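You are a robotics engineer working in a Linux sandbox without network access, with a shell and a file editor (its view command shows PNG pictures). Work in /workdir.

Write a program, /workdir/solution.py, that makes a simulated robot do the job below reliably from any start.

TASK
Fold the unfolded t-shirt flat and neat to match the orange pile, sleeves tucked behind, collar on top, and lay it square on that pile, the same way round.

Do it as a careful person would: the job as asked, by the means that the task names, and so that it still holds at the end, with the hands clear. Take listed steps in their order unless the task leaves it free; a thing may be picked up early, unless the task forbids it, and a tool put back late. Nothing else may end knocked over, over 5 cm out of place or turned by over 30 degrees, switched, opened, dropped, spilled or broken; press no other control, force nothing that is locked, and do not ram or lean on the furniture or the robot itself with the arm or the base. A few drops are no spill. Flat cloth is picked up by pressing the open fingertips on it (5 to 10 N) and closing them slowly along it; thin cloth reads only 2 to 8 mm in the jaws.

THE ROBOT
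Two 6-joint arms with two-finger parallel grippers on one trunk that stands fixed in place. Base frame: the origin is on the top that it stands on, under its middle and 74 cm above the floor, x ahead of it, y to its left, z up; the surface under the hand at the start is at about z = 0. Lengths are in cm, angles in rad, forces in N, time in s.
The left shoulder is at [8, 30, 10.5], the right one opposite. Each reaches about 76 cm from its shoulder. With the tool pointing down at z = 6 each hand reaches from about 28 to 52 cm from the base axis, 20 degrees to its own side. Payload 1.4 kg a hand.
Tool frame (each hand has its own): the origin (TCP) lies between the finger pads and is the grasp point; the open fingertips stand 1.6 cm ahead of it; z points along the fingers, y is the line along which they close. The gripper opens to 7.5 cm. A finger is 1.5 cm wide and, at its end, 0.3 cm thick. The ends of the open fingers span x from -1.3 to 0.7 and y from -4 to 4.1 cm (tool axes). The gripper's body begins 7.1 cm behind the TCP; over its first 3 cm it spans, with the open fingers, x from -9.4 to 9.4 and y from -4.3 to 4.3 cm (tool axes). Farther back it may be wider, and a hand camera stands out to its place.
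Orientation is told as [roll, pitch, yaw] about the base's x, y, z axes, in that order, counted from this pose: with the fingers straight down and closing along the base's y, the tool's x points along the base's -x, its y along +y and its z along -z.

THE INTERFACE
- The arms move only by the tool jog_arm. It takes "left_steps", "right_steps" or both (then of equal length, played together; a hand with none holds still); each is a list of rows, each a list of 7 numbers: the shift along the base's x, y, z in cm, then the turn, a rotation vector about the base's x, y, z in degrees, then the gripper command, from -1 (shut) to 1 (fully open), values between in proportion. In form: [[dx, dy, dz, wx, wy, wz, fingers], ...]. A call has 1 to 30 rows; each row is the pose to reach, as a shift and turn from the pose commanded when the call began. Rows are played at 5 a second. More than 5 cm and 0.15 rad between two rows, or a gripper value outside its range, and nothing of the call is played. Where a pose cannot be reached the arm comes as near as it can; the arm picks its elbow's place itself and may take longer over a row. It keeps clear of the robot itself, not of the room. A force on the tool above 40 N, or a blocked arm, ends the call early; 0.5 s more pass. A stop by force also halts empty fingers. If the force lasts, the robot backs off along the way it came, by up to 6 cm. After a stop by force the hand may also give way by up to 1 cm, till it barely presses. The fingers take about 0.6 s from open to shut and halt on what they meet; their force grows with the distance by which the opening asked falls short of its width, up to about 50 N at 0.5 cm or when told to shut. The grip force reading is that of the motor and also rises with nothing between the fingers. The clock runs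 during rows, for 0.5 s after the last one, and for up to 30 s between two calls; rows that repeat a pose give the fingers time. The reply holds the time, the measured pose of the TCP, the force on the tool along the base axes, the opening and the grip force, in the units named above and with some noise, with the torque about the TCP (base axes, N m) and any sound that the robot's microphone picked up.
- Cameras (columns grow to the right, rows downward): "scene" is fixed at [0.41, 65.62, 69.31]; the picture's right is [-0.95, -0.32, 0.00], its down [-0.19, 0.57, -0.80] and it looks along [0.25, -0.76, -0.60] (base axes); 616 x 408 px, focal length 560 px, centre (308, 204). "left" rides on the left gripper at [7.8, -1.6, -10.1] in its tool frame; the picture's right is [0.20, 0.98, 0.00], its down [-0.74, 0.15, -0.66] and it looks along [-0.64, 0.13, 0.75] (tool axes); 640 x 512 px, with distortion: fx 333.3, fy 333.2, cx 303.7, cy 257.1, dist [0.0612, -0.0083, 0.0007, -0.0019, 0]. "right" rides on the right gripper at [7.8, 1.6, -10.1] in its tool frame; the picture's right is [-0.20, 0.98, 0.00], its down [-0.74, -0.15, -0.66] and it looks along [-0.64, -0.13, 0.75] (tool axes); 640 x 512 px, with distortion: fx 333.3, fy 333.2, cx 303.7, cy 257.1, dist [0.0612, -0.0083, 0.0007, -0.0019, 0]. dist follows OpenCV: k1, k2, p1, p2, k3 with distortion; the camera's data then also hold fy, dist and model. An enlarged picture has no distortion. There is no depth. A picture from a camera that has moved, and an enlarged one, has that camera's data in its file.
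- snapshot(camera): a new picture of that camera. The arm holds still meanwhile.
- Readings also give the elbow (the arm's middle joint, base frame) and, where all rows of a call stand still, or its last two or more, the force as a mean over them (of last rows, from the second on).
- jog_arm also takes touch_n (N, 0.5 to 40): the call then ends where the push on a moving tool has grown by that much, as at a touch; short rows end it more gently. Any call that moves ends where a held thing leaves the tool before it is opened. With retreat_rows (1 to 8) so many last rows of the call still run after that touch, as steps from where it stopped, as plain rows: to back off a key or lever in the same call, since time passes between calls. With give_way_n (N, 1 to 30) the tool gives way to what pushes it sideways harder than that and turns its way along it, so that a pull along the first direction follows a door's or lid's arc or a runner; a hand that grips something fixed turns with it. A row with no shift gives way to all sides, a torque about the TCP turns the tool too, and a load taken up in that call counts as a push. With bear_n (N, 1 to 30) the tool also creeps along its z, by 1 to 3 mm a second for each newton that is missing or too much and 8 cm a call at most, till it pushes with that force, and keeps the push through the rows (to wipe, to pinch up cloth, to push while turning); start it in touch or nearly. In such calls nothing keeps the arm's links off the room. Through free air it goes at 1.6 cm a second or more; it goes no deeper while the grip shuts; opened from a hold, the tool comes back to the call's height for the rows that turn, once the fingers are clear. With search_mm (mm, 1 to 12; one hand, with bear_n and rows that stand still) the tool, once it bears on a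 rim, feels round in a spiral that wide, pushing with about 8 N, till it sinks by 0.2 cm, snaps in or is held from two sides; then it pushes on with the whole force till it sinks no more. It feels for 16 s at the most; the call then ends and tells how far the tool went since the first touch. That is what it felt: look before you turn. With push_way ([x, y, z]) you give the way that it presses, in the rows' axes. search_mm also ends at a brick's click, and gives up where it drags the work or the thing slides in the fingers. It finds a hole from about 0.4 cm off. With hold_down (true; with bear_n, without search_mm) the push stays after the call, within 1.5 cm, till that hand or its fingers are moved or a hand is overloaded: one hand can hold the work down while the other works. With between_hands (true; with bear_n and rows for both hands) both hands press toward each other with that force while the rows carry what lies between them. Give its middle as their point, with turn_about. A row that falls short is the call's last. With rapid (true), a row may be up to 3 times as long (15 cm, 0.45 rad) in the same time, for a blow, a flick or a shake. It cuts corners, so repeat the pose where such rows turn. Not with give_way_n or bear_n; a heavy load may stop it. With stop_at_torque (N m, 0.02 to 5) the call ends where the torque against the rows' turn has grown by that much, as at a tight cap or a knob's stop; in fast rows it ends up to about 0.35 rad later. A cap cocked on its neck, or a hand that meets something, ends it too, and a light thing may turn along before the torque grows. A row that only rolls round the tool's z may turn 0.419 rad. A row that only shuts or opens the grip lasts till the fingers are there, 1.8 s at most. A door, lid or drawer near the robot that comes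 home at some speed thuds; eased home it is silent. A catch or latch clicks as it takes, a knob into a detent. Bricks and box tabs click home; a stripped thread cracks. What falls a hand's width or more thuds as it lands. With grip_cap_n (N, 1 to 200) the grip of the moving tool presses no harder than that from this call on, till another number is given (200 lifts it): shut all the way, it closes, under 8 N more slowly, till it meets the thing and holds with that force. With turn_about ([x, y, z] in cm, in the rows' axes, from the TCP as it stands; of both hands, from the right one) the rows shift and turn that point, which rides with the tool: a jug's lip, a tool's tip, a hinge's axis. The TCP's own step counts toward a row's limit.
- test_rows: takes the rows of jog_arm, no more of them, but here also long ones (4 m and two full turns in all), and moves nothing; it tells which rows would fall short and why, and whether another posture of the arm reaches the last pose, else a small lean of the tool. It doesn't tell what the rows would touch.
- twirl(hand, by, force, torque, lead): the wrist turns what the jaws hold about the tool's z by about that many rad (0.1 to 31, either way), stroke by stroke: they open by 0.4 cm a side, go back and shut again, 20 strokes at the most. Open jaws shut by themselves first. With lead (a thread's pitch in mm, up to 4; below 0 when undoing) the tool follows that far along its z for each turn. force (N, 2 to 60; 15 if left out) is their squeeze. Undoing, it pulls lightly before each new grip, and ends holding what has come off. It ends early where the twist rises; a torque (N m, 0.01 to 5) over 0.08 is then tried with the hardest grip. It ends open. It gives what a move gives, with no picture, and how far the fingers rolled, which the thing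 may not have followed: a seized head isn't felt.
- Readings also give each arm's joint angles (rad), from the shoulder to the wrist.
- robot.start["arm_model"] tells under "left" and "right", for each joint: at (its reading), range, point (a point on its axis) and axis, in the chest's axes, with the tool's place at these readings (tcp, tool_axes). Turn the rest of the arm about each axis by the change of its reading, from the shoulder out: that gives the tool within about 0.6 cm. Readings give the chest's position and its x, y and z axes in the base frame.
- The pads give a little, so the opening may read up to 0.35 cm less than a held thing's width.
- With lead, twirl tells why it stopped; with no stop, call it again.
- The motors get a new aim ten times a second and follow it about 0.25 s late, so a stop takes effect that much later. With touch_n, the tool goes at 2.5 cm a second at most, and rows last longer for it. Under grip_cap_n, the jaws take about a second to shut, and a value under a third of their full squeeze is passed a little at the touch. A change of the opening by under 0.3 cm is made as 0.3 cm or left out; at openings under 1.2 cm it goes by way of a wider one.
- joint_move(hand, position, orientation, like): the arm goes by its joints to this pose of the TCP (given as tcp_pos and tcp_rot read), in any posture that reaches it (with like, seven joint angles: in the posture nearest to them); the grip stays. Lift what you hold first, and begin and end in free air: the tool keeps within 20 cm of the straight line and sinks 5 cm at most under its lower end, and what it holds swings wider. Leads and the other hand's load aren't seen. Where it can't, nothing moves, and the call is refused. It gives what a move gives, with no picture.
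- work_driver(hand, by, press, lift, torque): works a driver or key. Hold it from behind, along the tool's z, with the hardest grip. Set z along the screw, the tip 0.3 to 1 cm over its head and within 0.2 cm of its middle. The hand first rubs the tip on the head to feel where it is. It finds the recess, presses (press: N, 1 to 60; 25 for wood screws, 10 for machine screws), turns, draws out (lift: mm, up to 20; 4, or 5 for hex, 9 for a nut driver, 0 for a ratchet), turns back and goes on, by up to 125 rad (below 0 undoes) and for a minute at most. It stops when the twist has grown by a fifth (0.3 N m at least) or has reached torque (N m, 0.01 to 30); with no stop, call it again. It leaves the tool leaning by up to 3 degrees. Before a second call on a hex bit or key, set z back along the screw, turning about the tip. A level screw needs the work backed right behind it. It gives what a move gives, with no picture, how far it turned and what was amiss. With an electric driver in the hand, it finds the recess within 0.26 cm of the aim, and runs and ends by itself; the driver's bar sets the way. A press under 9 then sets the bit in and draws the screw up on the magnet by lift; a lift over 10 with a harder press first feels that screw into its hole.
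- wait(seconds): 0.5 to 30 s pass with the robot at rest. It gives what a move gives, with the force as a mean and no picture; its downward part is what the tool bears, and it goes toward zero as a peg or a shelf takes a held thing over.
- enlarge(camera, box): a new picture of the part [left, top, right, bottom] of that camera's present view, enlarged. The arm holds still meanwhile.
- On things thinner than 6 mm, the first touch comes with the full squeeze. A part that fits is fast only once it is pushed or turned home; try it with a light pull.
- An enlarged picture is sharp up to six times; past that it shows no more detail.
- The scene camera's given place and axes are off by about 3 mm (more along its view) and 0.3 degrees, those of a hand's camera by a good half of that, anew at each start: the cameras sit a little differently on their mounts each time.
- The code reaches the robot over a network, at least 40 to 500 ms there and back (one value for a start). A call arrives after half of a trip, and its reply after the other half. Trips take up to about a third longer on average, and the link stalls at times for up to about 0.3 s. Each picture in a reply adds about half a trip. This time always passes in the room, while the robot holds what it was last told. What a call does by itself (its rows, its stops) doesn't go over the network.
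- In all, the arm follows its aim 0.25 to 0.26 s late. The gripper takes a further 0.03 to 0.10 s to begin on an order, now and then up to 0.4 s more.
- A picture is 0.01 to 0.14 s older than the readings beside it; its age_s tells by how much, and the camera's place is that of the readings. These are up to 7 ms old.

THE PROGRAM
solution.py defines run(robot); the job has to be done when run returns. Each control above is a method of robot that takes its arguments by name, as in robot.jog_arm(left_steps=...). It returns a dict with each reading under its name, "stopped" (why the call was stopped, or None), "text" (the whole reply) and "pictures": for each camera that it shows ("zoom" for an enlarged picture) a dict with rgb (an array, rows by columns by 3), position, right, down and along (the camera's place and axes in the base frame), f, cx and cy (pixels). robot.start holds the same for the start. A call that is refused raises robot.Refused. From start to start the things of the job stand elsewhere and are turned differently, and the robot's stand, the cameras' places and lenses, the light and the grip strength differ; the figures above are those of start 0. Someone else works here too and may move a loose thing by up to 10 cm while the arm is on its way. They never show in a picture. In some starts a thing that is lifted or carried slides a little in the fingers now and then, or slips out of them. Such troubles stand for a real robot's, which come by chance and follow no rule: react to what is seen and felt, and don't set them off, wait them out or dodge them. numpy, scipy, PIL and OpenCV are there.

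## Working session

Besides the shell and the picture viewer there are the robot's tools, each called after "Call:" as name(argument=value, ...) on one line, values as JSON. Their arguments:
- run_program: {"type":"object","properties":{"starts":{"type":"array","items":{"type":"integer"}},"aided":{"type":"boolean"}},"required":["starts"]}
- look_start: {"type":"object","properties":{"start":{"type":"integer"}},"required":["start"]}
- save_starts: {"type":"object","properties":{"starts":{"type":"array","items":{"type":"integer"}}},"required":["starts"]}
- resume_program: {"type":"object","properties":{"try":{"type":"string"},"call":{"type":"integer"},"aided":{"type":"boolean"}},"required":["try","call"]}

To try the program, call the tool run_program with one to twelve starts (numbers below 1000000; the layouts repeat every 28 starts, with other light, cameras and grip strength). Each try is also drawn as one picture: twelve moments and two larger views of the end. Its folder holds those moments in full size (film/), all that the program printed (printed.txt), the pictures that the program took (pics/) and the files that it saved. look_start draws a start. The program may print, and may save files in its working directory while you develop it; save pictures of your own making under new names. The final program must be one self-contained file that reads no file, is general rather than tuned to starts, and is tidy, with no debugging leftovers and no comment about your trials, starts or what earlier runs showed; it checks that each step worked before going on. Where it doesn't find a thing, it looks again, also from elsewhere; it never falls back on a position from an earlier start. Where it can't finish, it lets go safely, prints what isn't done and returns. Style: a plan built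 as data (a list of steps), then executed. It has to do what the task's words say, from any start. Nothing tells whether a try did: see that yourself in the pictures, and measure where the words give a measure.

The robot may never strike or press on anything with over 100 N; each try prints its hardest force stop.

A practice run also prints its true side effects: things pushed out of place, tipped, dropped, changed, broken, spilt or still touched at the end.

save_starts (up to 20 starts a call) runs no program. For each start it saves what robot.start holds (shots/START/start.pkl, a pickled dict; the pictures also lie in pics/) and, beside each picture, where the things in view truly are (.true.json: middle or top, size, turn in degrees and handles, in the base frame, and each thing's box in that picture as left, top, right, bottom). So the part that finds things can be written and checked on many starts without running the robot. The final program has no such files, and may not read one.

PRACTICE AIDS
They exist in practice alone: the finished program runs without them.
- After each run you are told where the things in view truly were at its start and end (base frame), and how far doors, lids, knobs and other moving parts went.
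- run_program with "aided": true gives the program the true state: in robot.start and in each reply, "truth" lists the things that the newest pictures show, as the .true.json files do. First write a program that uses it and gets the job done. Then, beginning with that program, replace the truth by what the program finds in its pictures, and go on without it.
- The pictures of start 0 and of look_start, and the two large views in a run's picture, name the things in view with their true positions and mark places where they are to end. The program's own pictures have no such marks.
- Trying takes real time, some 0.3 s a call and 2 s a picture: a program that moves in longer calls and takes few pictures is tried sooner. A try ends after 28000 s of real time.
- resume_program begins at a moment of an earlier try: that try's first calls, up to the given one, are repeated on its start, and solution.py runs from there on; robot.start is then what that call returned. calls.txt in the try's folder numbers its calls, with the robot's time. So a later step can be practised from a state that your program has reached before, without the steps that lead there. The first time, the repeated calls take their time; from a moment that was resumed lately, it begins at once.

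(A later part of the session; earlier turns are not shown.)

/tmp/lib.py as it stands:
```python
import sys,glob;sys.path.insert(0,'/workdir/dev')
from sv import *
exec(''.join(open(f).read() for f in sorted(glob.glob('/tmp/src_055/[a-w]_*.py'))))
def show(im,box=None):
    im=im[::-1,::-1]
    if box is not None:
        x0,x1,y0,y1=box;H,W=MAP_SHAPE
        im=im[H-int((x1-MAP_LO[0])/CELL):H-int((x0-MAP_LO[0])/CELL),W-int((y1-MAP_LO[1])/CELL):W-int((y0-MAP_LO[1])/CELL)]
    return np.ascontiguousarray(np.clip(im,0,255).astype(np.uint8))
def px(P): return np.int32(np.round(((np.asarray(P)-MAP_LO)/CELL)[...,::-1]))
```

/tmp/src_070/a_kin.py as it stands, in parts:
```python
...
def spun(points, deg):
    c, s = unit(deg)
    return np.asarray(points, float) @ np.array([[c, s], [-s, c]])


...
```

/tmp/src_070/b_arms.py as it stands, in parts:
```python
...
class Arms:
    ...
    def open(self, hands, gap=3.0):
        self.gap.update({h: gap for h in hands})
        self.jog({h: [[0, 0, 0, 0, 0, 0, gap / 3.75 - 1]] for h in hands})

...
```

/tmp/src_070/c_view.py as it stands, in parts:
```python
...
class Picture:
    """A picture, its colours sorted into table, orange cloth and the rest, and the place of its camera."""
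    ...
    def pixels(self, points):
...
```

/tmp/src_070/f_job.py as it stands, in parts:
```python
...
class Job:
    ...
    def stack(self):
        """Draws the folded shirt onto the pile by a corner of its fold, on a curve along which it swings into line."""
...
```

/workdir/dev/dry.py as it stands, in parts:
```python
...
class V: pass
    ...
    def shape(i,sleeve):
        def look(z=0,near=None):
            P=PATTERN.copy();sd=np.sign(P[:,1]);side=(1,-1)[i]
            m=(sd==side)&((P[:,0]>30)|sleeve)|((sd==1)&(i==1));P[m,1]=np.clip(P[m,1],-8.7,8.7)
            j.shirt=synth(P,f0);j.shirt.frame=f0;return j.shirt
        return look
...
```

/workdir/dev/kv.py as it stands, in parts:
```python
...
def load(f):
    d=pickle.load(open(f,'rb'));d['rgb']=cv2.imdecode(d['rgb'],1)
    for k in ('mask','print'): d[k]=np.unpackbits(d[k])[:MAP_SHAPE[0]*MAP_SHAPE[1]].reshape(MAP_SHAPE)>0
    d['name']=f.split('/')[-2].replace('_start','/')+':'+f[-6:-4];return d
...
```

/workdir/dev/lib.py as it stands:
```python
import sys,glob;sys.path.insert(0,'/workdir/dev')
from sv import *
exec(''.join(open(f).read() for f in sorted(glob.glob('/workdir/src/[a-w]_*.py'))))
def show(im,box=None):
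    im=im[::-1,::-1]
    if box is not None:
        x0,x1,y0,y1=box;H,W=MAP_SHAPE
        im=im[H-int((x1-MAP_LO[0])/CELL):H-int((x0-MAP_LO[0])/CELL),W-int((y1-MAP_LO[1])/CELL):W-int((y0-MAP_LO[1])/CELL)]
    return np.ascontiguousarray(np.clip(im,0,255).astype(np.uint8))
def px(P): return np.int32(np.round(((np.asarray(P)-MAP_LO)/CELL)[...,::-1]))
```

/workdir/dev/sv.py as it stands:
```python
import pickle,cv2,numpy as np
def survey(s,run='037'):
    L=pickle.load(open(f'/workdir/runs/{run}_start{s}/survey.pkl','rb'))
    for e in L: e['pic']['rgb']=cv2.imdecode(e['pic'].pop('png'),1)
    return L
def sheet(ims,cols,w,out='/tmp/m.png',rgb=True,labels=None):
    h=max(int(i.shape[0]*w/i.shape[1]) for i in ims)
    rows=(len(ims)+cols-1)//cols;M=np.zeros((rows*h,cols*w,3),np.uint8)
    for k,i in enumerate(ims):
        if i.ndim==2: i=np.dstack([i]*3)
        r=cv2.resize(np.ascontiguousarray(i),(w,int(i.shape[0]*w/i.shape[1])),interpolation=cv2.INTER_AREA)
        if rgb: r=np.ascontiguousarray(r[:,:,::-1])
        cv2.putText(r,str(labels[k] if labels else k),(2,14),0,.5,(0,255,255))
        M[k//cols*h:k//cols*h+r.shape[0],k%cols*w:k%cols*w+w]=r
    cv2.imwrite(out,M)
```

Call:
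run_program(starts=[200,202,205,207,209,212,214,217,219,222,224,226])

```text
start 200: the program ran to its end; ended at 2009 s after 625 calls; force stops 0; side effects: none; picture: runs/070_start200/film.png
truly, at the start (base frame, cm): orange t-shirt middle [20.9, -3.5, 3.9], its own corners (two of the hem, then the upper outer ends) [[24.1, 1.0, 0.5], [22.1, -5.3, 0.6], [20.9, -12.2, 0.5], [18.4, 4.1, 0.5]], the middle of its top edge [20.2, -9.0, 4.5], 17% lying open; red napkin middle [43.3, -31.1, 2.0], its own corners [[35.5, -36.4, 2.3], [51.3, -37.0, 0.7], [51.2, -24.7, 0.5], [35.8, -24.8, 1.0]], 24% lying open; napkin tub middle [43.3, -24.5, 3.0], turned -90.0 degrees; green napkin middle [43.4, -17.8, 2.0], its own corners [[36.3, -26.6, 0.6], [50.9, -25.8, 0.6], [51.2, -12.2, 0.7], [35.4, -12.8, 0.5]], 27% lying open; laundry tub middle [21.4, -3.5, 3.5], turned -104.0 degrees
truly, at the end (base frame, cm): orange t-shirt middle [17.6, 71.0, 5.7], its own corners (two of the hem, then the upper outer ends) [[21.7, 76.2, 6.1], [22.7, 64.9, 5.8], [19.1, 71.9, 4.7], [19.1, 65.3, 6.5]], the middle of its top edge [29.3, 69.5, 4.3], 26% lying open; red napkin middle [43.3, -31.1, 2.0], its own corners [[35.5, -36.4, 2.3], [51.3, -37.0, 0.7], [51.2, -24.7, 0.5], [35.8, -24.8, 1.0]], 24% lying open; napkin tub middle [43.3, -24.5, 3.0], turned -90.0 degrees; green napkin middle [43.4, -17.8, 2.0], its own corners [[36.3, -26.6, 0.6], [50.9, -25.8, 0.6], [51.2, -12.2, 0.7], [35.4, -12.8, 0.5]], 27% lying open; folded orange t-shirt middle [19.0, 72.2, 3.1], turned -91.0 degrees; folded orange t-shirt middle [20.1, 72.4, 1.0], turned -93.0 degrees; laundry tub middle [21.4, -3.5, 3.5], turned -104.0 degrees; blue tea towel middle [43.7, 87.7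, 2.0], its own corners [[51.2, 78.5, 1.2], [47.4, 98.1, 0.5], [35.8, 97.5, 2.2], [35.4, 78.4, 4.4]], 25% lying open; towel tub middle [43.3, 87.5, 3.0], turned -90.0 degrees
285 s, spread it by its ends: the shirt did not fall open
395 s, spread it by its ends: the shirt lies face up
540 s, spread it by its ends: the shirt lies face up
873 s, check that it lies square on the pile: the shirt on the pile is wrong in its size
1034 s, spread it by its ends: the shirt lies face up
1180 s, spread it by its ends: the shirt lies face up
1324 s, spread it by its ends: the shirt did not fall open
1446 s, spread it by its ends: the shirt did not fall open
1618 s, lay it flat, face down: the shirt does not lie open and face down
The shirt lies on the pile of 21.2 by 17.5 cm. It overhangs by 1.7 cm and leaves 1.7 cm bare at most.

start 202: the program ran to its end; ended at 627 s after 205 calls; force stops 0; side effects: none; picture: runs/070_start202/film.png
truly, at the start (base frame, cm): orange t-shirt middle [20.3, -3.6, 3.9], its own corners (two of the hem, then the upper outer ends) [[21.1, 1.9, 0.5], [22.2, -4.6, 0.6], [24.3, -11.2, 0.5], [14.6, 2.0, 0.5]], the middle of its top edge [22.2, -8.7, 4.5], 17% lying open; red napkin middle [43.3, -31.1, 2.0], its own corners [[35.5, -36.4, 2.3], [51.3, -37.0, 0.7], [51.2, -24.7, 0.5], [35.8, -24.8, 1.0]], 24% lying open; napkin tub middle [43.3, -24.5, 3.0], turned -90.0 degrees; green napkin middle [43.4, -17.8, 2.0], its own corners [[36.3, -26.6, 0.6], [50.9, -25.8, 0.6], [51.2, -12.2, 0.7], [35.4, -12.8, 0.5]], 27% lying open; laundry tub middle [20.8, -3.4, 3.5], turned -76.0 degrees
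truly, at the end (base frame, cm): orange t-shirt middle [19.0, 71.6, 5.5], its own corners (two of the hem, then the upper outer ends) [[26.5, 76.7, 5.0], [27.5, 68.2, 5.2], [20.2, 73.6, 4.6], [21.4, 66.8, 5.8]], the middle of its top edge [30.1, 70.3, 4.3], 27% lying open; red napkin middle [43.3, -31.1, 2.0], its own corners [[35.5, -36.4, 2.3], [51.3, -37.0, 0.7], [51.2, -24.7, 0.5], [35.8, -24.8, 1.0]], 24% lying open; napkin tub middle [43.3, -24.5, 3.0], turned -90.0 degrees; green napkin middle [43.4, -17.8, 2.0], its own corners [[36.3, -26.6, 0.6], [50.9, -25.8, 0.6], [51.2, -12.2, 0.7], [35.4, -12.8, 0.5]], 27% lying open; laundry tub middle [20.8, -3.4, 3.5], turned -76.0 degrees; folded orange t-shirt middle [19.2, 72.4, 3.1], turned -85.0 degrees
289 s, spread it by its ends: the hem lies over a shoulder
The shirt lies on the pile of 21.2 by 17.5 cm. It overhangs by 0.9 cm and leaves 0.4 cm bare at most.

start 205: the program ran to its end; ended at 1854 s after 550 calls; force stops 0; side effects: none; picture: runs/070_start205/film.png
truly, at the start (base frame, cm): orange t-shirt middle [20.4, -12.6, 3.9], its own corners (two of the hem, then the upper outer ends) [[22.9, -7.7, 0.5], [21.9, -14.1, 0.6], [21.8, -21.1, 0.5], [16.8, -5.5, 0.5]], the middle of its top edge [20.6, -18.1, 4.5], 17% lying open; green napkin middle [43.4, -27.8, 2.0], its own corners [[36.3, -36.6, 0.6], [50.9, -35.8, 0.6], [51.2, -22.2, 0.7], [35.4, -22.8, 0.5]], 27% lying open; napkin tub middle [43.3, -34.5, 3.0], turned -90.0 degrees; red napkin middle [43.3, -41.1, 2.0], its own corners [[35.5, -46.4, 2.3], [51.3, -47.0, 0.7], [51.2, -34.7, 0.5], [35.8, -34.8, 1.0]], 24% lying open; laundry tub middle [20.9, -12.5, 3.5], turned -95.0 degrees
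truly, at the end (base frame, cm): orange t-shirt middle [18.5, 52.1, 5.6], its own corners (two of the hem, then the upper outer ends) [[26.9, 53.4, 5.2], [25.2, 46.1, 4.9], [15.4, 45.2, 6.0], [19.2, 48.3, 6.8]], the middle of its top edge [29.2, 49.1, 4.3], 26% lying open; napkin tub middle [43.3, -34.5, 3.0], turned -90.0 degrees; red napkin middle [43.3, -41.1, 2.0], its own corners [[35.5, -46.4, 2.3], [51.3, -47.0, 0.7], [51.2, -34.7, 0.5], [35.8, -34.8, 1.0]], 24% lying open; green napkin middle [43.4, -27.8, 2.0], its own corners [[36.3, -36.6, 0.6], [50.9, -35.8, 0.6], [51.2, -22.2, 0.7], [35.4, -22.8, 0.5]], 27% lying open; laundry tub middle [20.9, -12.5, 3.5], turned -95.0 degrees; folded orange t-shirt middle [19.4, 52.8, 3.1], turned -104.0 degrees; folded orange t-shirt middle [20.4, 52.7, 1.0], turned -107.0 degrees
307 s, spread it by its ends: the shirt did not fall open
465 s, spread it by its ends: the hem lies over a shoulder
668 s, lay it flat, face down: the shirt does not lie open and face down
776 s, spread it by its ends: the shirt lies face up
992 s, spread it by its ends: the shirt did not fall open
1153 s, spread it by its ends: the shirt did not fall open
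1351 s, spread it by its ends: the shirt did not fall open
1440 s, spread it by its ends: a move was stopped: stopped in row 3 (left hand): the held thing left the tool; the commanded pose is now the measured one
The shirt lies on the pile of 21.6 by 18.4 cm. It overhangs by 0.7 cm and leaves 0.5 cm bare at most.

start 207: the program ran to its end; ended at 2934 s after 965 calls; force stops 0; side effects: none; picture: runs/070_start207/film.png
truly, at the start (base frame, cm): orange t-shirt middle [18.5, -4.9, 3.9], its own corners (two of the hem, then the upper outer ends) [[20.1, 0.4, 0.5], [20.2, -6.2, 0.6], [21.3, -13.0, 0.5], [13.8, 1.6, 0.5]], the middle of its top edge [19.6, -10.2, 4.5], 17% lying open; red napkin middle [43.3, -31.1, 2.0], its own corners [[35.5, -36.4, 2.3], [51.3, -37.0, 0.7], [51.2, -24.7, 0.5], [35.8, -24.8, 1.0]], 24% lying open; napkin tub middle [43.3, -24.5, 3.0], turned -90.0 degrees; green napkin middle [43.4, -17.8, 2.0], its own corners [[36.3, -26.6, 0.6], [50.9, -25.8, 0.6], [51.2, -12.2, 0.7], [35.4, -12.8, 0.5]], 27% lying open; laundry tub middle [19.0, -4.7, 3.5], turned -85.0 degrees
truly, at the end (base frame, cm): orange t-shirt middle [17.5, 71.9, 5.6], its own corners (two of the hem, then the upper outer ends) [[23.5, 72.7, 5.0], [24.0, 70.2, 5.0], [19.6, 69.9, 5.0], [17.3, 69.2, 5.6]], the middle of its top edge [28.3, 68.9, 4.4], 26% lying open; red napkin middle [43.3, -31.1, 2.0], its own corners [[35.5, -36.4, 2.3], [51.3, -37.0, 0.7], [51.2, -24.7, 0.5], [35.8, -24.8, 1.0]], 24% lying open; napkin tub middle [43.3, -24.5, 3.0], turned -90.0 degrees; green napkin middle [43.4, -17.8, 2.0], its own corners [[36.3, -26.6, 0.6], [50.9, -25.8, 0.6], [51.2, -12.2, 0.7], [35.4, -12.8, 0.5]], 27% lying open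; folded orange t-shirt middle [18.7, 73.8, 3.1], turned -89.0 degrees; folded orange t-shirt middle [20.1, 73.9, 1.0], turned -91.0 degrees; laundry tub middle [19.0, -4.7, 3.5], turned -85.0 degrees
236 s, spread it by its ends: the shirt did not fall open
335 s, spread it by its ends: the shirt lies face up
493 s, lay it flat, face down: the shirt does not lie open and face down
595 s, spread it by its ends: the shirt did not fall open
731 s, spread it by its ends: the shirt did not fall open
829 s, spread it by its ends: the shirt did not fall open
928 s, spread it by its ends: the hem lies over a shoulder
1120 s, lay it flat, face down: the shirt does not lie open and face down
1228 s, spread it by its ends: the shirt did not fall open
1335 s, spread it by its ends: the shirt did not fall open
1429 s, spread it by its ends: the shirt lies face up
1573 s, spread it by its ends: the shirt lies face up
1899 s, check that it lies square on the pile: the shirt on the pile is wrong in its shape and turn
2102 s, lay it flat, face down: the shirt does not lie open and face down
2241 s, spread it by its ends: the shirt did not fall open
2431 s, lay it flat, face down: the shirt does not lie open and face down
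2538 s, spread it by its ends: the shirt did not fall open
The shirt lies on the pile of 21.3 by 17.2 cm. It overhangs by 1.9 cm and leaves 1.5 cm bare at most.
Not done: the shirt on the pile is still a little wrong in its collar and turn

start 209: the program ran to its end; ended at 884 s after 304 calls; force stops 0; side effects: none; picture: runs/070_start209/film.png
truly, at the start (base frame, cm): orange t-shirt middle [20.8, -27.0, 3.9], its own corners (two of the hem, then the upper outer ends) [[22.7, -21.8, 0.5], [22.5, -28.4, 0.6], [23.2, -35.3, 0.5], [16.4, -20.4, 0.5]], the middle of its top edge [21.7, -32.4, 4.5], 17% lying open; green napkin middle [43.4, -37.8, 2.0], its own corners [[36.3, -46.6, 0.6], [50.9, -45.8, 0.6], [51.2, -32.2, 0.7], [35.4, -32.8, 0.5]], 27% lying open; napkin tub middle [43.3, -44.5, 3.0], turned -90.0 degrees; laundry tub middle [21.3, -26.9, 3.5], turned -88.0 degrees; red napkin middle [43.3, -51.1, 2.0], its own corners [[35.5, -56.4, 2.3], [51.3, -57.0, 0.7], [51.2, -44.7, 0.5], [35.8, -44.8, 1.0]], 24% lying open; folded orange t-shirt middle [18.9, 51.1, 3.1], turned -86.0 degrees; folded orange t-shirt middle [20.1, 51.8, 1.0], turned -89.0 degrees; towel tub middle [43.3, 67.5, 3.0], turned -90.0 degrees; blue tea towel middle [43.7, 67.7, 2.0], its own corners [[51.2, 58.5, 1.2], [47.4, 78.1, 0.5], [35.8, 77.5, 2.2], [35.4, 58.4, 4.4]], 25% lying open
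truly, at the end (base frame, cm): orange t-shirt middle [17.8, 51.3, 5.5], its own corners (two of the hem, then the upper outer ends) [[24.7, 57.0, 5.1], [24.0, 53.1, 4.7], [22.8, 54.0, 4.6], [17.8, 47.9, 5.8]], the middle of its top edge [28.4, 52.1, 4.3], 27% lying open; green napkin middle [43.4, -37.8, 2.0], its own corners [[36.3, -46.6, 0.6], [50.9, -45.8, 0.6], [51.2, -32.2, 0.7], [35.4, -32.8, 0.5]], 27% lying open; laundry tub middle [21.3, -26.9, 3.5], turned -88.0 degrees; napkin tub middle [43.3, -44.5, 3.0], turned -90.0 degrees; red napkin middle [43.3, -51.1, 2.0], its own corners [[35.5, -56.4, 2.3], [51.3, -57.0, 0.7], [51.2, -44.7, 0.5], [35.8, -44.8, 1.0]], 24% lying open; folded orange t-shirt middle [18.8, 51.2, 3.1], turned -86.0 degrees; folded orange t-shirt middle [20.1, 51.8, 1.0], turned -89.0 degrees
318 s, lay it flat, face down: the shirt does not lie open and face down
450 s, spread it by its ends: the shirt lies face up
553 s, spread it by its ends: the shirt did not fall open
The shirt lies on the pile of 21.2 by 17.8 cm. It overhangs by 0.7 cm and leaves 0.4 cm bare at most.

start 212: the program ran to its end; ended at 1155 s after 389 calls; force stops 0; side effects: none; picture: runs/070_start212/film.png
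truly, at the start (base frame, cm): orange t-shirt middle [22.8, -19.7, 3.9], its own corners (two of the hem, then the upper outer ends) [[24.3, -14.4, 0.5], [24.5, -20.9, 0.6], [25.7, -27.8, 0.5], [18.0, -13.3, 0.5]], the middle of its top edge [23.9, -25.0, 4.5], 17% lying open; green napkin middle [43.4, -37.8, 2.0], its own corners [[36.3, -46.6, 0.6], [50.9, -45.8, 0.6], [51.2, -32.2, 0.7], [35.4, -32.8, 0.5]], 27% lying open; napkin tub middle [43.3, -44.5, 3.0], turned -90.0 degrees; folded orange t-shirt middle [26.0, 42.2, 3.1], turned -93.0 degrees; folded orange t-shirt middle [27.0, 42.2, 1.0], turned -96.0 degrees; laundry tub middle [23.3, -19.5, 3.5], turned -84.0 degrees; red napkin middle [43.3, -51.1, 2.0], its own corners [[35.5, -56.4, 2.3], [51.3, -57.0, 0.7], [51.2, -44.7, 0.5], [35.8, -44.8, 1.0]], 24% lying open; towel tub middle [43.3, 67.5, 3.0], turned -90.0 degrees
truly, at the end (base frame, cm): orange t-shirt middle [24.8, 40.8, 5.9], its own corners (two of the hem, then the upper outer ends) [[30.1, 43.1, 4.6], [28.0, 34.7, 6.5], [25.5, 39.7, 5.7], [27.2, 36.7, 7.9]], the middle of its top edge [37.2, 40.5, 4.3], 27% lying open; folded orange t-shirt middle [26.1, 42.1, 3.1], turned -93.0 degrees; green napkin middle [43.4, -37.8, 2.0], its own corners [[36.3, -46.6, 0.6], [50.9, -45.8, 0.6], [51.2, -32.2, 0.7], [35.4, -32.8, 0.5]], 27% lying open; napkin tub middle [43.3, -44.5, 3.0], turned -90.0 degrees; laundry tub middle [23.3, -19.5, 3.5], turned -84.0 degrees; red napkin middle [43.3, -51.1, 2.0], its own corners [[35.5, -56.4, 2.3], [51.3, -57.0, 0.7], [51.2, -44.7, 0.5], [35.8, -44.8, 1.0]], 24% lying open; towel tub middle [43.3, 67.5, 3.0], turned -90.0 degrees; blue tea towel middle [43.7, 67.7, 2.0], its own corners [[51.2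, 58.5, 1.2], [47.4, 78.1, 0.5], [35.8, 77.5, 2.2], [35.4, 58.4, 4.4]], 25% lying open
286 s, spread it by its ends: the shirt did not fall open
467 s, spread it by its ends: the shirt did not fall open
606 s, spread it by its ends: the shirt did not fall open
701 s, spread it by its ends: the hem lies over a shoulder
758 s, spread it by its ends: an end of the shirt does not lie clear on the table
842 s, spread it by its ends: the shirt lies face up
The shirt lies on the pile of 21.0 by 17.4 cm. It overhangs by 1.4 cm and leaves 0.5 cm bare at most.

start 214: the program ran to its end; ended at 879 s after 274 calls; force stops 0; side effects: none; picture: runs/070_start214/film.png
truly, at the start (base frame, cm): orange t-shirt middle [21.9, -25.2, 3.9], its own corners (two of the hem, then the upper outer ends) [[23.2, -19.9, 0.5], [23.7, -26.4, 0.6], [25.1, -33.2, 0.5], [16.9, -19.1, 0.5]], the middle of its top edge [23.3, -30.5, 4.5], 17% lying open; green napkin middle [43.4, -37.8, 2.0], its own corners [[36.3, -46.6, 0.6], [50.9, -45.8, 0.6], [51.2, -32.2, 0.7], [35.4, -32.8, 0.5]], 27% lying open; napkin tub middle [43.3, -44.5, 3.0], turned -90.0 degrees; folded orange t-shirt middle [27.1, 41.3, 3.1], turned -90.0 degrees; folded orange t-shirt middle [28.1, 41.6, 1.0], turned -93.0 degrees; laundry tub middle [22.4, -25.1, 3.5], turned -82.0 degrees; red napkin middle [43.3, -51.1, 2.0], its own corners [[35.5, -56.4, 2.3], [51.3, -57.0, 0.7], [51.2, -44.7, 0.5], [35.8, -44.8, 1.0]], 24% lying open; towel tub middle [43.3, 67.5, 3.0], turned -90.0 degrees; blue tea towel middle [43.7, 67.7, 2.0], its own corners [[51.2, 58.5, 1.2], [47.4, 78.1, 0.5], [35.8, 77.5, 2.2], [35.4, 58.4, 4.4]], 25% lying open
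truly, at the end (base frame, cm): orange t-shirt middle [26.1, 40.2, 5.7], its own corners (two of the hem, then the upper outer ends) [[32.4, 46.2, 4.9], [34.4, 35.4, 6.1], [24.7, 32.3, 4.7], [28.9, 35.8, 6.9]], the middle of its top edge [37.4, 40.7, 4.3], 26% lying open; green napkin middle [43.4, -37.8, 2.0], its own corners [[36.3, -46.6, 0.6], [50.9, -45.8, 0.6], [51.2, -32.2, 0.7], [35.4, -32.8, 0.5]], 27% lying open; laundry tub middle [22.4, -25.1, 3.5], turned -82.0 degrees; folded orange t-shirt middle [27.1, 41.3, 3.1], turned -90.0 degrees; napkin tub middle [43.3, -44.5, 3.0], turned -90.0 degrees; folded orange t-shirt middle [28.1, 41.6, 1.0], turned -93.0 degrees; red napkin middle [43.3, -51.1, 2.0], its own corners [[35.5, -56.4, 2.3], [51.3, -57.0, 0.7], [51.2, -44.7, 0.5], [35.8, -44.8, 1.0]], 24% lying open; blue tea towel middle [43.7, 67.7, 2.0], its own corners [[51.2, 58.5, 1.2], [47.4, 78.1, 0.5], [35.8, 77.5, 2.2], [35.4, 58.4, 4.4]], 25% lying open; towel tub middle [43.3, 67.5, 3.0], turned -90.0 degrees
300 s, spread it by its ends: the shirt did not fall open
412 s, spread it by its ends: the shirt did not fall open
508 s, spread it by its ends: the shirt lies face up
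The shirt lies on the pile of 21.0 by 17.6 cm. It overhangs by 1.0 cm and leaves 0.2 cm bare at most.

start 217: the program ran to its end; ended at 1176 s after 395 calls; force stops 1, the hardest at 40 N; side effects: none; picture: runs/070_start217/film.png
truly, at the start (base frame, cm): orange t-shirt middle [19.9, -6.3, 3.9], its own corners (two of the hem, then the upper outer ends) [[22.3, -1.4, 0.5], [21.4, -7.8, 0.6], [21.4, -14.8, 0.5], [16.2, 0.7, 0.5]], the middle of its top edge [20.2, -11.8, 4.5], 17% lying open; red napkin middle [43.3, -31.1, 2.0], its own corners [[35.5, -36.4, 2.3], [51.3, -37.0, 0.7], [51.2, -24.7, 0.5], [35.8, -24.8, 1.0]], 24% lying open; napkin tub middle [43.3, -24.5, 3.0], turned -90.0 degrees; green napkin middle [43.4, -17.8, 2.0], its own corners [[36.3, -26.6, 0.6], [50.9, -25.8, 0.6], [51.2, -12.2, 0.7], [35.4, -12.8, 0.5]], 27% lying open; laundry tub middle [20.4, -6.2, 3.5], turned -94.0 degrees
truly, at the end (base frame, cm): orange t-shirt middle [18.8, 63.1, 5.6], its own corners (two of the hem, then the upper outer ends) [[26.4, 67.8, 5.7], [24.5, 60.0, 5.1], [17.1, 60.1, 5.5], [20.0, 59.4, 6.4]], the middle of its top edge [29.2, 60.7, 3.2], 26% lying open; red napkin middle [43.3, -31.1, 2.0], its own corners [[35.5, -36.4, 2.3], [51.3, -37.0, 0.7], [51.2, -24.7, 0.5], [35.8, -24.8, 1.0]], 24% lying open; napkin tub middle [43.3, -24.5, 3.0], turned -90.0 degrees; green napkin middle [43.4, -17.8, 2.0], its own corners [[36.3, -26.6, 0.6], [50.9, -25.8, 0.6], [51.2, -12.2, 0.7], [35.4, -12.8, 0.5]], 27% lying open; folded orange t-shirt middle [18.1, 65.8, 3.1], turned -100.0 degrees; laundry tub middle [20.4, -6.2, 3.5], turned -94.0 degrees; folded orange t-shirt middle [20.7, 63.6, 1.0], turned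 -103.0 degrees
266 s, spread it by its ends: the shirt did not fall open
360 s, spread it by its ends: the hem lies over a shoulder
544 s, lay it flat, face down: the shirt does not lie open and face down
653 s, spread it by its ends: the shirt did not fall open
806 s, spread it by its ends: the shirt did not fall open
The shirt lies on the pile of 21.5 by 17.4 cm. It overhangs by 1.3 cm and leaves 1.4 cm bare at most.

start 219: the program ran to its end; ended at 3389 s after 1100 calls; force stops 0; side effects: none; picture: runs/070_start219/film.png
truly, at the start (base frame, cm): orange t-shirt middle [20.7, -1.1, 3.9], its own corners (two of the hem, then the upper outer ends) [[21.6, 4.3, 0.5], [22.7, -2.1, 0.6], [24.7, -8.8, 0.5], [15.1, 4.5, 0.5]], the middle of its top edge [22.6, -6.3, 4.5], 17% lying open; red napkin middle [43.3, -31.1, 2.0], its own corners [[35.5, -36.4, 2.3], [51.3, -37.0, 0.7], [51.2, -24.7, 0.5], [35.8, -24.8, 1.0]], 24% lying open; napkin tub middle [43.3, -24.5, 3.0], turned -90.0 degrees; green napkin middle [43.4, -17.8, 2.0], its own corners [[36.3, -26.6, 0.6], [50.9, -25.8, 0.6], [51.2, -12.2, 0.7], [35.4, -12.8, 0.5]], 27% lying open; laundry tub middle [21.2, -0.9, 3.5], turned -77.0 degrees
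truly, at the end (base frame, cm): orange t-shirt middle [19.6, 58.4, 5.7], its own corners (two of the hem, then the upper outer ends) [[21.0, 66.6, 5.6], [27.6, 57.7, 5.2], [23.8, 63.0, 4.7], [18.8, 56.3, 5.0]], the middle of its top edge [29.0, 65.5, 4.3], 28% lying open; red napkin middle [43.3, -31.1, 2.0], its own corners [[35.5, -36.4, 2.3], [51.3, -37.0, 0.7], [51.2, -24.7, 0.5], [35.8, -24.8, 1.0]], 24% lying open; napkin tub middle [43.3, -24.5, 3.0], turned -90.0 degrees; green napkin middle [43.4, -17.8, 2.0], its own corners [[36.3, -26.6, 0.6], [50.9, -25.8, 0.6], [51.2, -12.2, 0.7], [35.4, -12.8, 0.5]], 27% lying open; folded orange t-shirt middle [20.2, 60.3, 3.1], turned -59.0 degrees; folded orange t-shirt middle [21.3, 60.6, 1.0], turned -62.0 degrees; laundry tub middle [21.2, -1.0, 3.5], turned -77.0 degrees
256 s, spread it by its ends: the shirt did not fall open
467 s, lay it flat, face down: the shirt does not lie open and face down
773 s, check that it is neat: the folded shirt is wrong in its print
865 s, spread it by its ends: the shirt did not fall open
1018 s, lay it flat, face down: the shirt does not lie open and face down
1158 s, spread it by its ends: the shirt did not fall open
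1256 s, spread it by its ends: the shirt did not fall open
1623 s, check that it lies square on the pile: the shirt on the pile is wrong in its shape and place
1772 s, spread it by its ends: the shirt lies face up
2179 s, check that it lies square on the pile: the shirt on the pile is wrong in its shape and place
2390 s, lay it flat, face down: a move was stopped: stopped in row 6 (right hand): the held thing left the tool; the commanded pose is now the measured one
2823 s, check that it lies square on the pile: the shirt on the pile is wrong in its size and shape and place
2968 s, spread it by its ends: the shirt lies face up
The shirt lies on the pile of 21.4 by 17.8 cm. It overhangs by 0.9 cm and leaves 0.0 cm bare at most.
Not done: the shirt on the pile is still a little wrong in its shape

start 222: the program ran to its end; ended at 921 s after 309 calls; force stops 0; side effects: none; picture: runs/070_start222/film.png
truly, at the start (base frame, cm): orange t-shirt middle [22.0, -18.2, 3.9], its own corners (two of the hem, then the upper outer ends) [[23.8, -13.0, 0.5], [23.7, -19.5, 0.6], [24.5, -26.5, 0.5], [17.5, -11.6, 0.5]], the middle of its top edge [22.9, -23.6, 4.5], 17% lying open; green napkin middle [43.4, -27.8, 2.0], its own corners [[36.3, -36.6, 0.6], [50.9, -35.8, 0.6], [51.2, -22.2, 0.7], [35.4, -22.8, 0.5]], 27% lying open; napkin tub middle [43.3, -34.5, 3.0], turned -90.0 degrees; red napkin middle [43.3, -41.1, 2.0], its own corners [[35.5, -46.4, 2.3], [51.3, -47.0, 0.7], [51.2, -34.7, 0.5], [35.8, -34.8, 1.0]], 24% lying open; laundry tub middle [22.5, -18.1, 3.5], turned -87.0 degrees; folded orange t-shirt middle [18.3, 53.9, 3.1], turned -86.0 degrees; folded orange t-shirt middle [19.6, 54.6, 1.0], turned -88.0 degrees
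truly, at the end (base frame, cm): orange t-shirt middle [17.4, 53.2, 5.6], its own corners (two of the hem, then the upper outer ends) [[23.3, 56.3, 5.6], [26.4, 52.1, 5.2], [17.4, 42.7, 4.4], [20.0, 50.8, 5.7]], the middle of its top edge [28.4, 55.2, 4.3], 27% lying open; napkin tub middle [43.3, -34.5, 3.0], turned -90.0 degrees; red napkin middle [43.3, -41.1, 2.0], its own corners [[35.5, -46.4, 2.3], [51.3, -47.0, 0.7], [51.2, -34.7, 0.5], [35.8, -34.8, 1.0]], 24% lying open; green napkin middle [43.4, -27.8, 2.0], its own corners [[36.3, -36.6, 0.6], [50.9, -35.8, 0.6], [51.2, -22.2, 0.7], [35.4, -22.8, 0.5]], 27% lying open; laundry tub middle [22.5, -18.1, 3.5], turned -87.0 degrees; folded orange t-shirt middle [18.3, 53.9, 3.1], turned -85.0 degrees; folded orange t-shirt middle [19.6, 54.6, 1.0], turned -88.0 degrees
276 s, spread it by its ends: the shirt lies face up
478 s, lay it flat, face down: the shirt does not lie open and face down
593 s, spread it by its ends: the shirt did not fall open
The shirt lies on the pile of 20.6 by 17.8 cm. It overhangs by 0.9 cm and leaves 1.3 cm bare at most.

start 224: the program ran to its end; ended at 3045 s after 992 calls; force stops 0; side effects: none; picture: runs/070_start224/film.png
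truly, at the start (base frame, cm): orange t-shirt middle [20.2, 0.0, 3.9], its own corners (two of the hem, then the upper outer ends) [[22.7, 4.9, 0.5], [21.7, -1.6, 0.6], [21.6, -8.6, 0.5], [16.6, 7.1, 0.5]], the middle of its top edge [20.4, -5.5, 4.5], 17% lying open; red napkin middle [43.3, -31.1, 2.0], its own corners [[35.5, -36.4, 2.3], [51.3, -37.0, 0.7], [51.2, -24.7, 0.5], [35.8, -24.8, 1.0]], 24% lying open; napkin tub middle [43.3, -24.5, 3.0], turned -90.0 degrees; green napkin middle [43.4, -17.8, 2.0], its own corners [[36.3, -26.6, 0.6], [50.9, -25.8, 0.6], [51.2, -12.2, 0.7], [35.4, -12.8, 0.5]], 27% lying open; laundry tub middle [20.7, 0.0, 3.5], turned -95.0 degrees
truly, at the end (base frame, cm): orange t-shirt middle [16.7, 63.1, 5.6], its own corners (two of the hem, then the upper outer ends) [[22.9, 64.7, 5.0], [22.8, 60.5, 5.6], [14.8, 53.8, 2.0], [17.9, 60.9, 5.5]], the middle of its top edge [28.6, 59.8, 4.3], 28% lying open; red napkin middle [43.3, -31.1, 2.0], its own corners [[35.5, -36.4, 2.3], [51.3, -37.0, 0.7], [51.2, -24.7, 0.5], [35.8, -24.8, 1.0]], 24% lying open; folded orange t-shirt middle [18.0, 64.6, 3.1], turned -100.0 degrees; napkin tub middle [43.3, -24.5, 3.0], turned -90.0 degrees; folded orange t-shirt middle [19.2, 64.2, 1.0], turned -101.0 degrees; green napkin middle [43.4, -17.8, 2.0], its own corners [[36.3, -26.6, 0.6], [50.9, -25.8, 0.6], [51.2, -12.2, 0.7], [35.4, -12.8, 0.5]], 27% lying open; towel tub middle [43.3, 87.5, 3.0], turned -90.0 degrees; blue tea towel middle [43.7, 87.7, 2.0], its own corners [[51.2, 78.5, 1.2], [47.4, 98.1, 0.5], [35.8, 97.5, 2.2], [35.4, 78.4, 4.4]], 25% lying open; laundry tub middle [20.7, 0.0, 3.5], turned -95.0 degrees
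284 s, spread it by its ends: the hem lies over a shoulder
398 s, lay it flat, face down: the place to pinch is out of reach
516 s, lay it flat, face down: the place to pinch is out of reach
791 s, lay it flat, face down: the shirt does not lie open and face down
1042 s, spread it by its ends: the hem lies over a shoulder
1263 s, lay it flat, face down: the shirt does not lie open and face down
1679 s, check that it lies square on the pile: the shirt on the pile is wrong in its size and shape and place
1816 s, spread it by its ends: the shirt did not fall open
2007 s, lay it flat, face down: the shirt does not lie open and face down
2098 s, spread it by its ends: the shirt did not fall open
2241 s, lay it flat, face down: the shirt does not lie open and face down
2370 s, spread it by its ends: the shirt lies face up
2482 s, spread it by its ends: the shirt did not fall open
2687 s, lay it flat, face down: the shirt does not lie open and face down
The shirt lies on the pile of 21.3 by 17.5 cm. It overhangs by 1.5 cm and leaves 1.1 cm bare at most.
Not done: the shirt on the pile is still a little wrong in its shape and smoothness

start 226: the program ran to its end; ended at 1130 s after 375 calls; force stops 0; side effects: none; picture: runs/070_start226/film.png
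truly, at the start (base frame, cm): orange t-shirt middle [21.1, -25.0, 3.9], its own corners (two of the hem, then the upper outer ends) [[23.8, -20.2, 0.5], [22.6, -26.6, 0.6], [22.3, -33.6, 0.5], [17.8, -17.8, 0.5]], the middle of its top edge [21.2, -30.5, 4.5], 17% lying open; green napkin middle [43.4, -37.8, 2.0], its own corners [[36.3, -46.6, 0.6], [50.9, -45.8, 0.6], [51.2, -32.2, 0.7], [35.4, -32.8, 0.5]], 27% lying open; napkin tub middle [43.3, -44.5, 3.0], turned -90.0 degrees; laundry tub middle [21.7, -25.0, 3.5], turned -96.0 degrees; red napkin middle [43.3, -51.1, 2.0], its own corners [[35.5, -56.4, 2.3], [51.3, -57.0, 0.7], [51.2, -44.7, 0.5], [35.8, -44.8, 1.0]], 24% lying open; towel tub middle [43.3, 67.5, 3.0], turned -90.0 degrees; blue tea towel middle [43.7, 67.7, 2.0], its own corners [[51.2, 58.5, 1.2], [47.4, 78.1, 0.5], [35.8, 77.5, 2.2], [35.4, 58.4, 4.4]], 25% lying open
truly, at the end (base frame, cm): orange t-shirt middle [16.1, 50.9, 5.5], its own corners (two of the hem, then the upper outer ends) [[23.0, 52.3, 5.0], [23.8, 49.4, 4.7], [18.1, 54.2, 5.7], [17.2, 46.4, 5.5]], the middle of its top edge [27.3, 47.5, 4.3], 26% lying open; green napkin middle [43.4, -37.8, 2.0], its own corners [[36.3, -46.6, 0.6], [50.9, -45.8, 0.6], [51.2, -32.2, 0.7], [35.4, -32.8, 0.5]], 27% lying open; laundry tub middle [21.7, -25.0, 3.5], turned -96.0 degrees; napkin tub middle [43.3, -44.5, 3.0], turned -90.0 degrees; red napkin middle [43.3, -51.1, 2.0], its own corners [[35.5, -56.4, 2.3], [51.3, -57.0, 0.7], [51.2, -44.7, 0.5], [35.8, -44.8, 1.0]], 24% lying open; folded orange t-shirt middle [18.6, 51.6, 3.1], turned -93.0 degrees; folded orange t-shirt middle [19.6, 51.6, 1.0], turned -96.0 degrees
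275 s, spread it by its ends: the shirt lies face up
360 s, spread it by its ends: the shirt did not fall open
491 s, spread it by its ends: the shirt did not fall open
630 s, lay it flat, face down: the shirt does not lie open and face down
782 s, spread it by its ends: the shirt lies face up
The shirt lies on the pile of 21.5 by 17.6 cm. It overhangs by 1.2 cm and leaves 0.9 cm bare at most.
```

```bash
cd /workdir && ls runs/070_start202 && ls runs/070_start202/pics | tail -8 && ls runs/070_start202/film && tail -5 runs/070_start202/calls.txt | cut -c1-200 && cat $(ls runs/070_start202/pics/*left.json | tail -1) | head -c 700; cat /tmp/c5.py
```

```text
calls.txt
film
film.png
pics
printed.txt
solution.py
226_right.json
226_right.png
232_left.json
232_left.png
234_left.json
234_left.png
243_left.json
243_left.png
00_0s.png
01_28s.png
02_52s.png
03_75s.png
04_117s.png
05_151s.png
06_188s.png
07_248s.png
08_328s.png
09_410s.png
10_516s.png
11_627s.png
201 618.7 s jog_arm
202 621.0 s jog_arm
203 622.7 s jog_arm
204 626.1 s jog_arm
205 626.3 s snapshot
{"position": [20.31, 47.41, 53.34], "right": [0.177, -0.6039, -0.7772], "down": [-0.8977, -0.4229, 0.124], "along": [-0.4035, 0.6757, -0.6169], "f": 333.3, "cx": 303.7, "cy": 257.1, "fy": 333.2, "dist": [0.0612, -0.0083, 0.0007, -0.0019, 0], "model": "radial", "age_s": 0.035}import sys,glob,re;sys.path.insert(0,'/workdir/dev')
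from kv import *
class V:pass
def pk(d,toward):
    v=V();v.print=d['print'];return Pack(v,d['mask'],toward)
rows=[]
for R in sys.argv[1:]:
  for r in sorted(glob.glob(f'/workdir/runs/{R}_start*')):
    pack=None
    for f in sorted(glob.glob(r+'/view*.pkl')):
        d=load(f)
        if d['tag']=='check_pack':
            P=d['lines'][0][0]
            try: pack=pk(d,bearing(P[0]-P[3]))
            except Trouble: pack=None
        if d['tag'] in('check_stack',) and pack:
            t=d['truth']['orange t-shirt'];P=d['lines'][0][0];pile=Box(P[:4].mean(0),bearing(P[0]-P[3]),(length(P[0]-P[3]),length(P[0]-P[1])));p=d['truth'].get('folded orange t-shirt')
            top=Box(p['centre'][:2],p['yaw']+90,(22.9,18.9))
            if p['centre'][2]<2: top.heading+=3;top.middle=top.outside((-1.2,-0.3))
            C=top.inside(np.array(t['corners'])[:,:2]);C=C[np.argsort([wrap(bearing(c)-0) for c in C])];N=top.inside(np.array(t['neck'][:2]))
            side=lambda a,c:bearing(C[c]-C[a]);rot=np.mean([wrap(side(0,1)),wrap(side(3,2))]);rot2=np.mean([wrap(side(0,3)-90),wrap(side(1,2)-90)])
            A=np.r_[C,[N]];e=np.r_[-A.min(0),A.max(0)]-np.tile(top.size/2,2)
            mid=np.array([-(C[0,0]+C[3,0])/2,-(C[0,1]+C[1,1])/2,max((C[1,0]+C[2,0])/2,N[0]),(C[2,1]+C[3,1])/2])-np.tile(top.size/2,2)
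            b=pk(d,pile.heading);E=pile.inside(b.edge)
            o=np.r_[-E.min(0),E.max(0)]-np.tile(pile.size/2,2);o2=np.r_[-np.percentile(E,6,axis=0),np.percentile(E,94,axis=0)]-np.tile(pile.size/2,2)
            pr=pile.inside(GRID[d['print']&d['mask']]).mean(0)
            F=lambda v:' '.join(f'{x:5.1f}' for x in np.atleast_1d(v))
            print(d['name'][2:],'T',F(e),'|',F(mid),'| r',f'{rot:3.0f}{rot2:4.0f}','|| max',F(o),'| pc',F(o2),'| bare',F([b.fold_end-pack.fold_end,b.size[1]-pack.size[1]]),'| pr',F(pr),'d',F(pr-pack.emblem),f'h{wrap(b.heading-pile.heading):3.0f}')
```

```bash
cd /workdir && cat > /tmp/f1.py <<'E'
import sys,glob,json,re;sys.path.insert(0,'/workdir/dev')
from lib import *
def pic(f):
    d={k:(np.array(v) if isinstance(v,list) else v) for k,v in json.load(open(f[:-3]+'json')).items()};d['rgb']=cv2.imread(f)[...,::-1].copy();return Picture(d)
def top(f,mid,hd,z=5.5,R=17,s=0.08):
    p=pic(f);u=np.arange(R,-R,-s);G=np.stack(np.meshgrid(u,u,indexing='ij'),-1)
    for it in range(3):
        W=mid+spun(G,hd);U,V=p.pixels(np.dstack([W,np.full(W.shape[:2],z)]));o=cv2.remap(p.orange.astype(np.float32),U,V,1)>0.5
        if it<2: mid=W[binary_fill_holes(o)].mean(0)
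    im=cv2.remap(p.data['rgb'],U,V,cv2.INTER_CUBIC).astype(np.float32);im*=205/np.percentile(im[o][:,0],90)
    im=np.uint8((im+.5*(im-cv2.GaussianBlur(im,(0,0),12))).clip(0,255))
    c=len(u)/2;a,b=22.9/2/s,18.9/2/s;cv2.rectangle(im,(int(c-b),int(c-a)),(int(c+b),int(c+a)),(0,255,255),1)
    return im
if __name__=='__main__':
    I=[];N=[]
    for a in sys.argv[3:]:
        r,s,x,y,h,*k=a.split(':');F=sorted(glob.glob(f'/workdir/runs/{r}_start{s}/pics/*_left.png'),key=lambda f:int(f.split('/')[-1].split('_')[0]))
        for i in (k[0].split(',') if k else ['-1']):
            I.append(top(F[int(i)],np.array([float(x),float(y)]),float(h)+90));N.append(f'{s} {F[int(i)][-13:-9]}')
    sheet(I,int(sys.argv[1]),int(sys.argv[2]),labels=N)
E
python /tmp/f1.py 4 420 070:200:19:72:-91 070:202:19:72:-85 070:205:19:53:-104 070:207:19:73:-89 070:209:19:51:-86 070:212:26:42:-93 070:214:27:41:-90 070:217:19:64:-100 070:219:20:60:-59 070:222:18:54:-85 070:224:18:64:-100 070:226:18:51:-93
```

```text
(no output)
```

View /tmp/m.png

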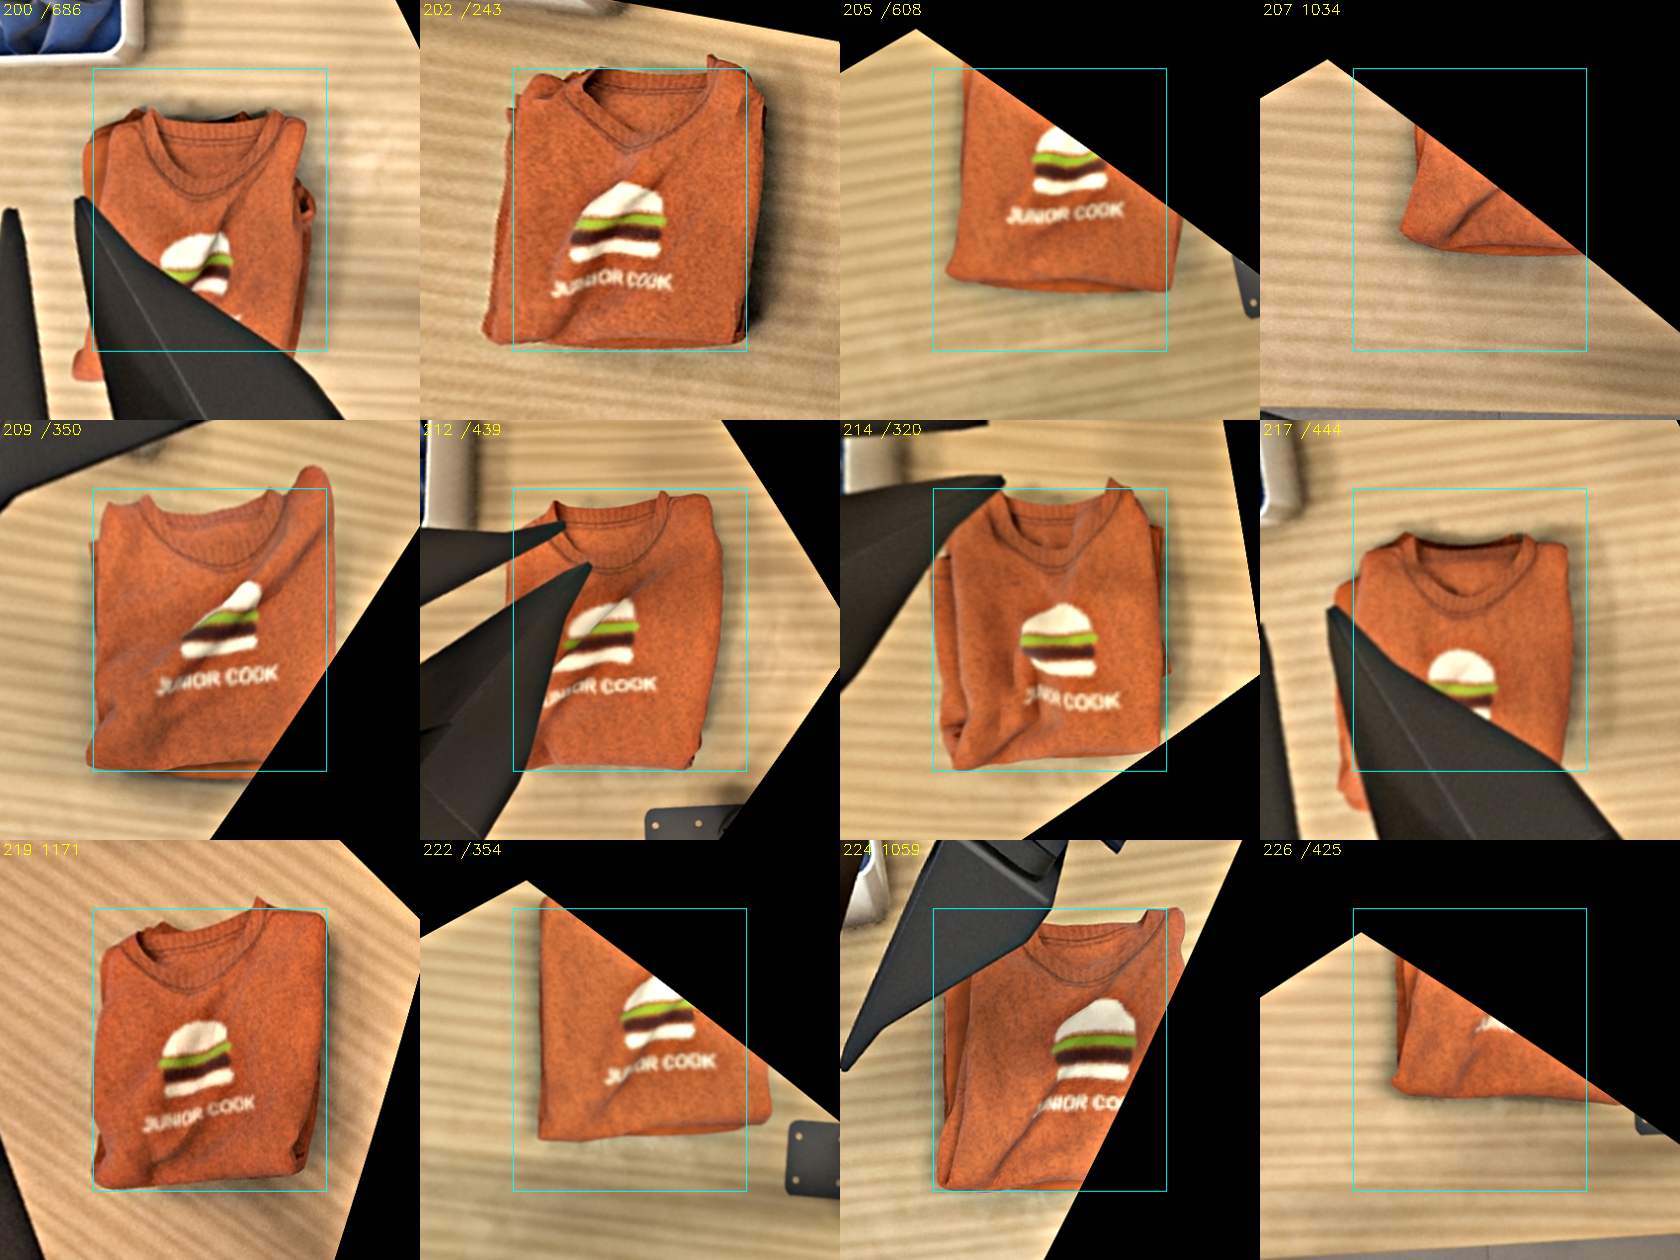

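```bash
cd /workdir && for s in 200 205 207 212 217 222 224 226; do echo -n "$s: "; tail -14 runs/070_start$s/calls.txt | awk '{printf "%s ", ($4=="snapshot")?"S":"."}'; echo; done; python /tmp/f1.py 4 420 070:200:19:72:-91:-2 070:205:19:53:-104:-2 070:207:19:73:-89:-2  070:212:26:42:-93:-2 070:217:19:64:-100:-2 070:222:18:54:-85:-2 070:224:18:64:-100:-2 070:226:18:51:-93:-2
```

```text
200: . S . S . . . . . . . S . S 
205: . S . . . . . . . S . S . S 
207: . S . S . . . . . . . S . S 
212: . S . S . . . . . . . S . S 
217: . S . S . . . . . . . S . S 
222: S . S . . . . . . . . S . S 
224: . S . S . . . . . . . S . S 
226: . S . . . . . . . S . S . S 
```

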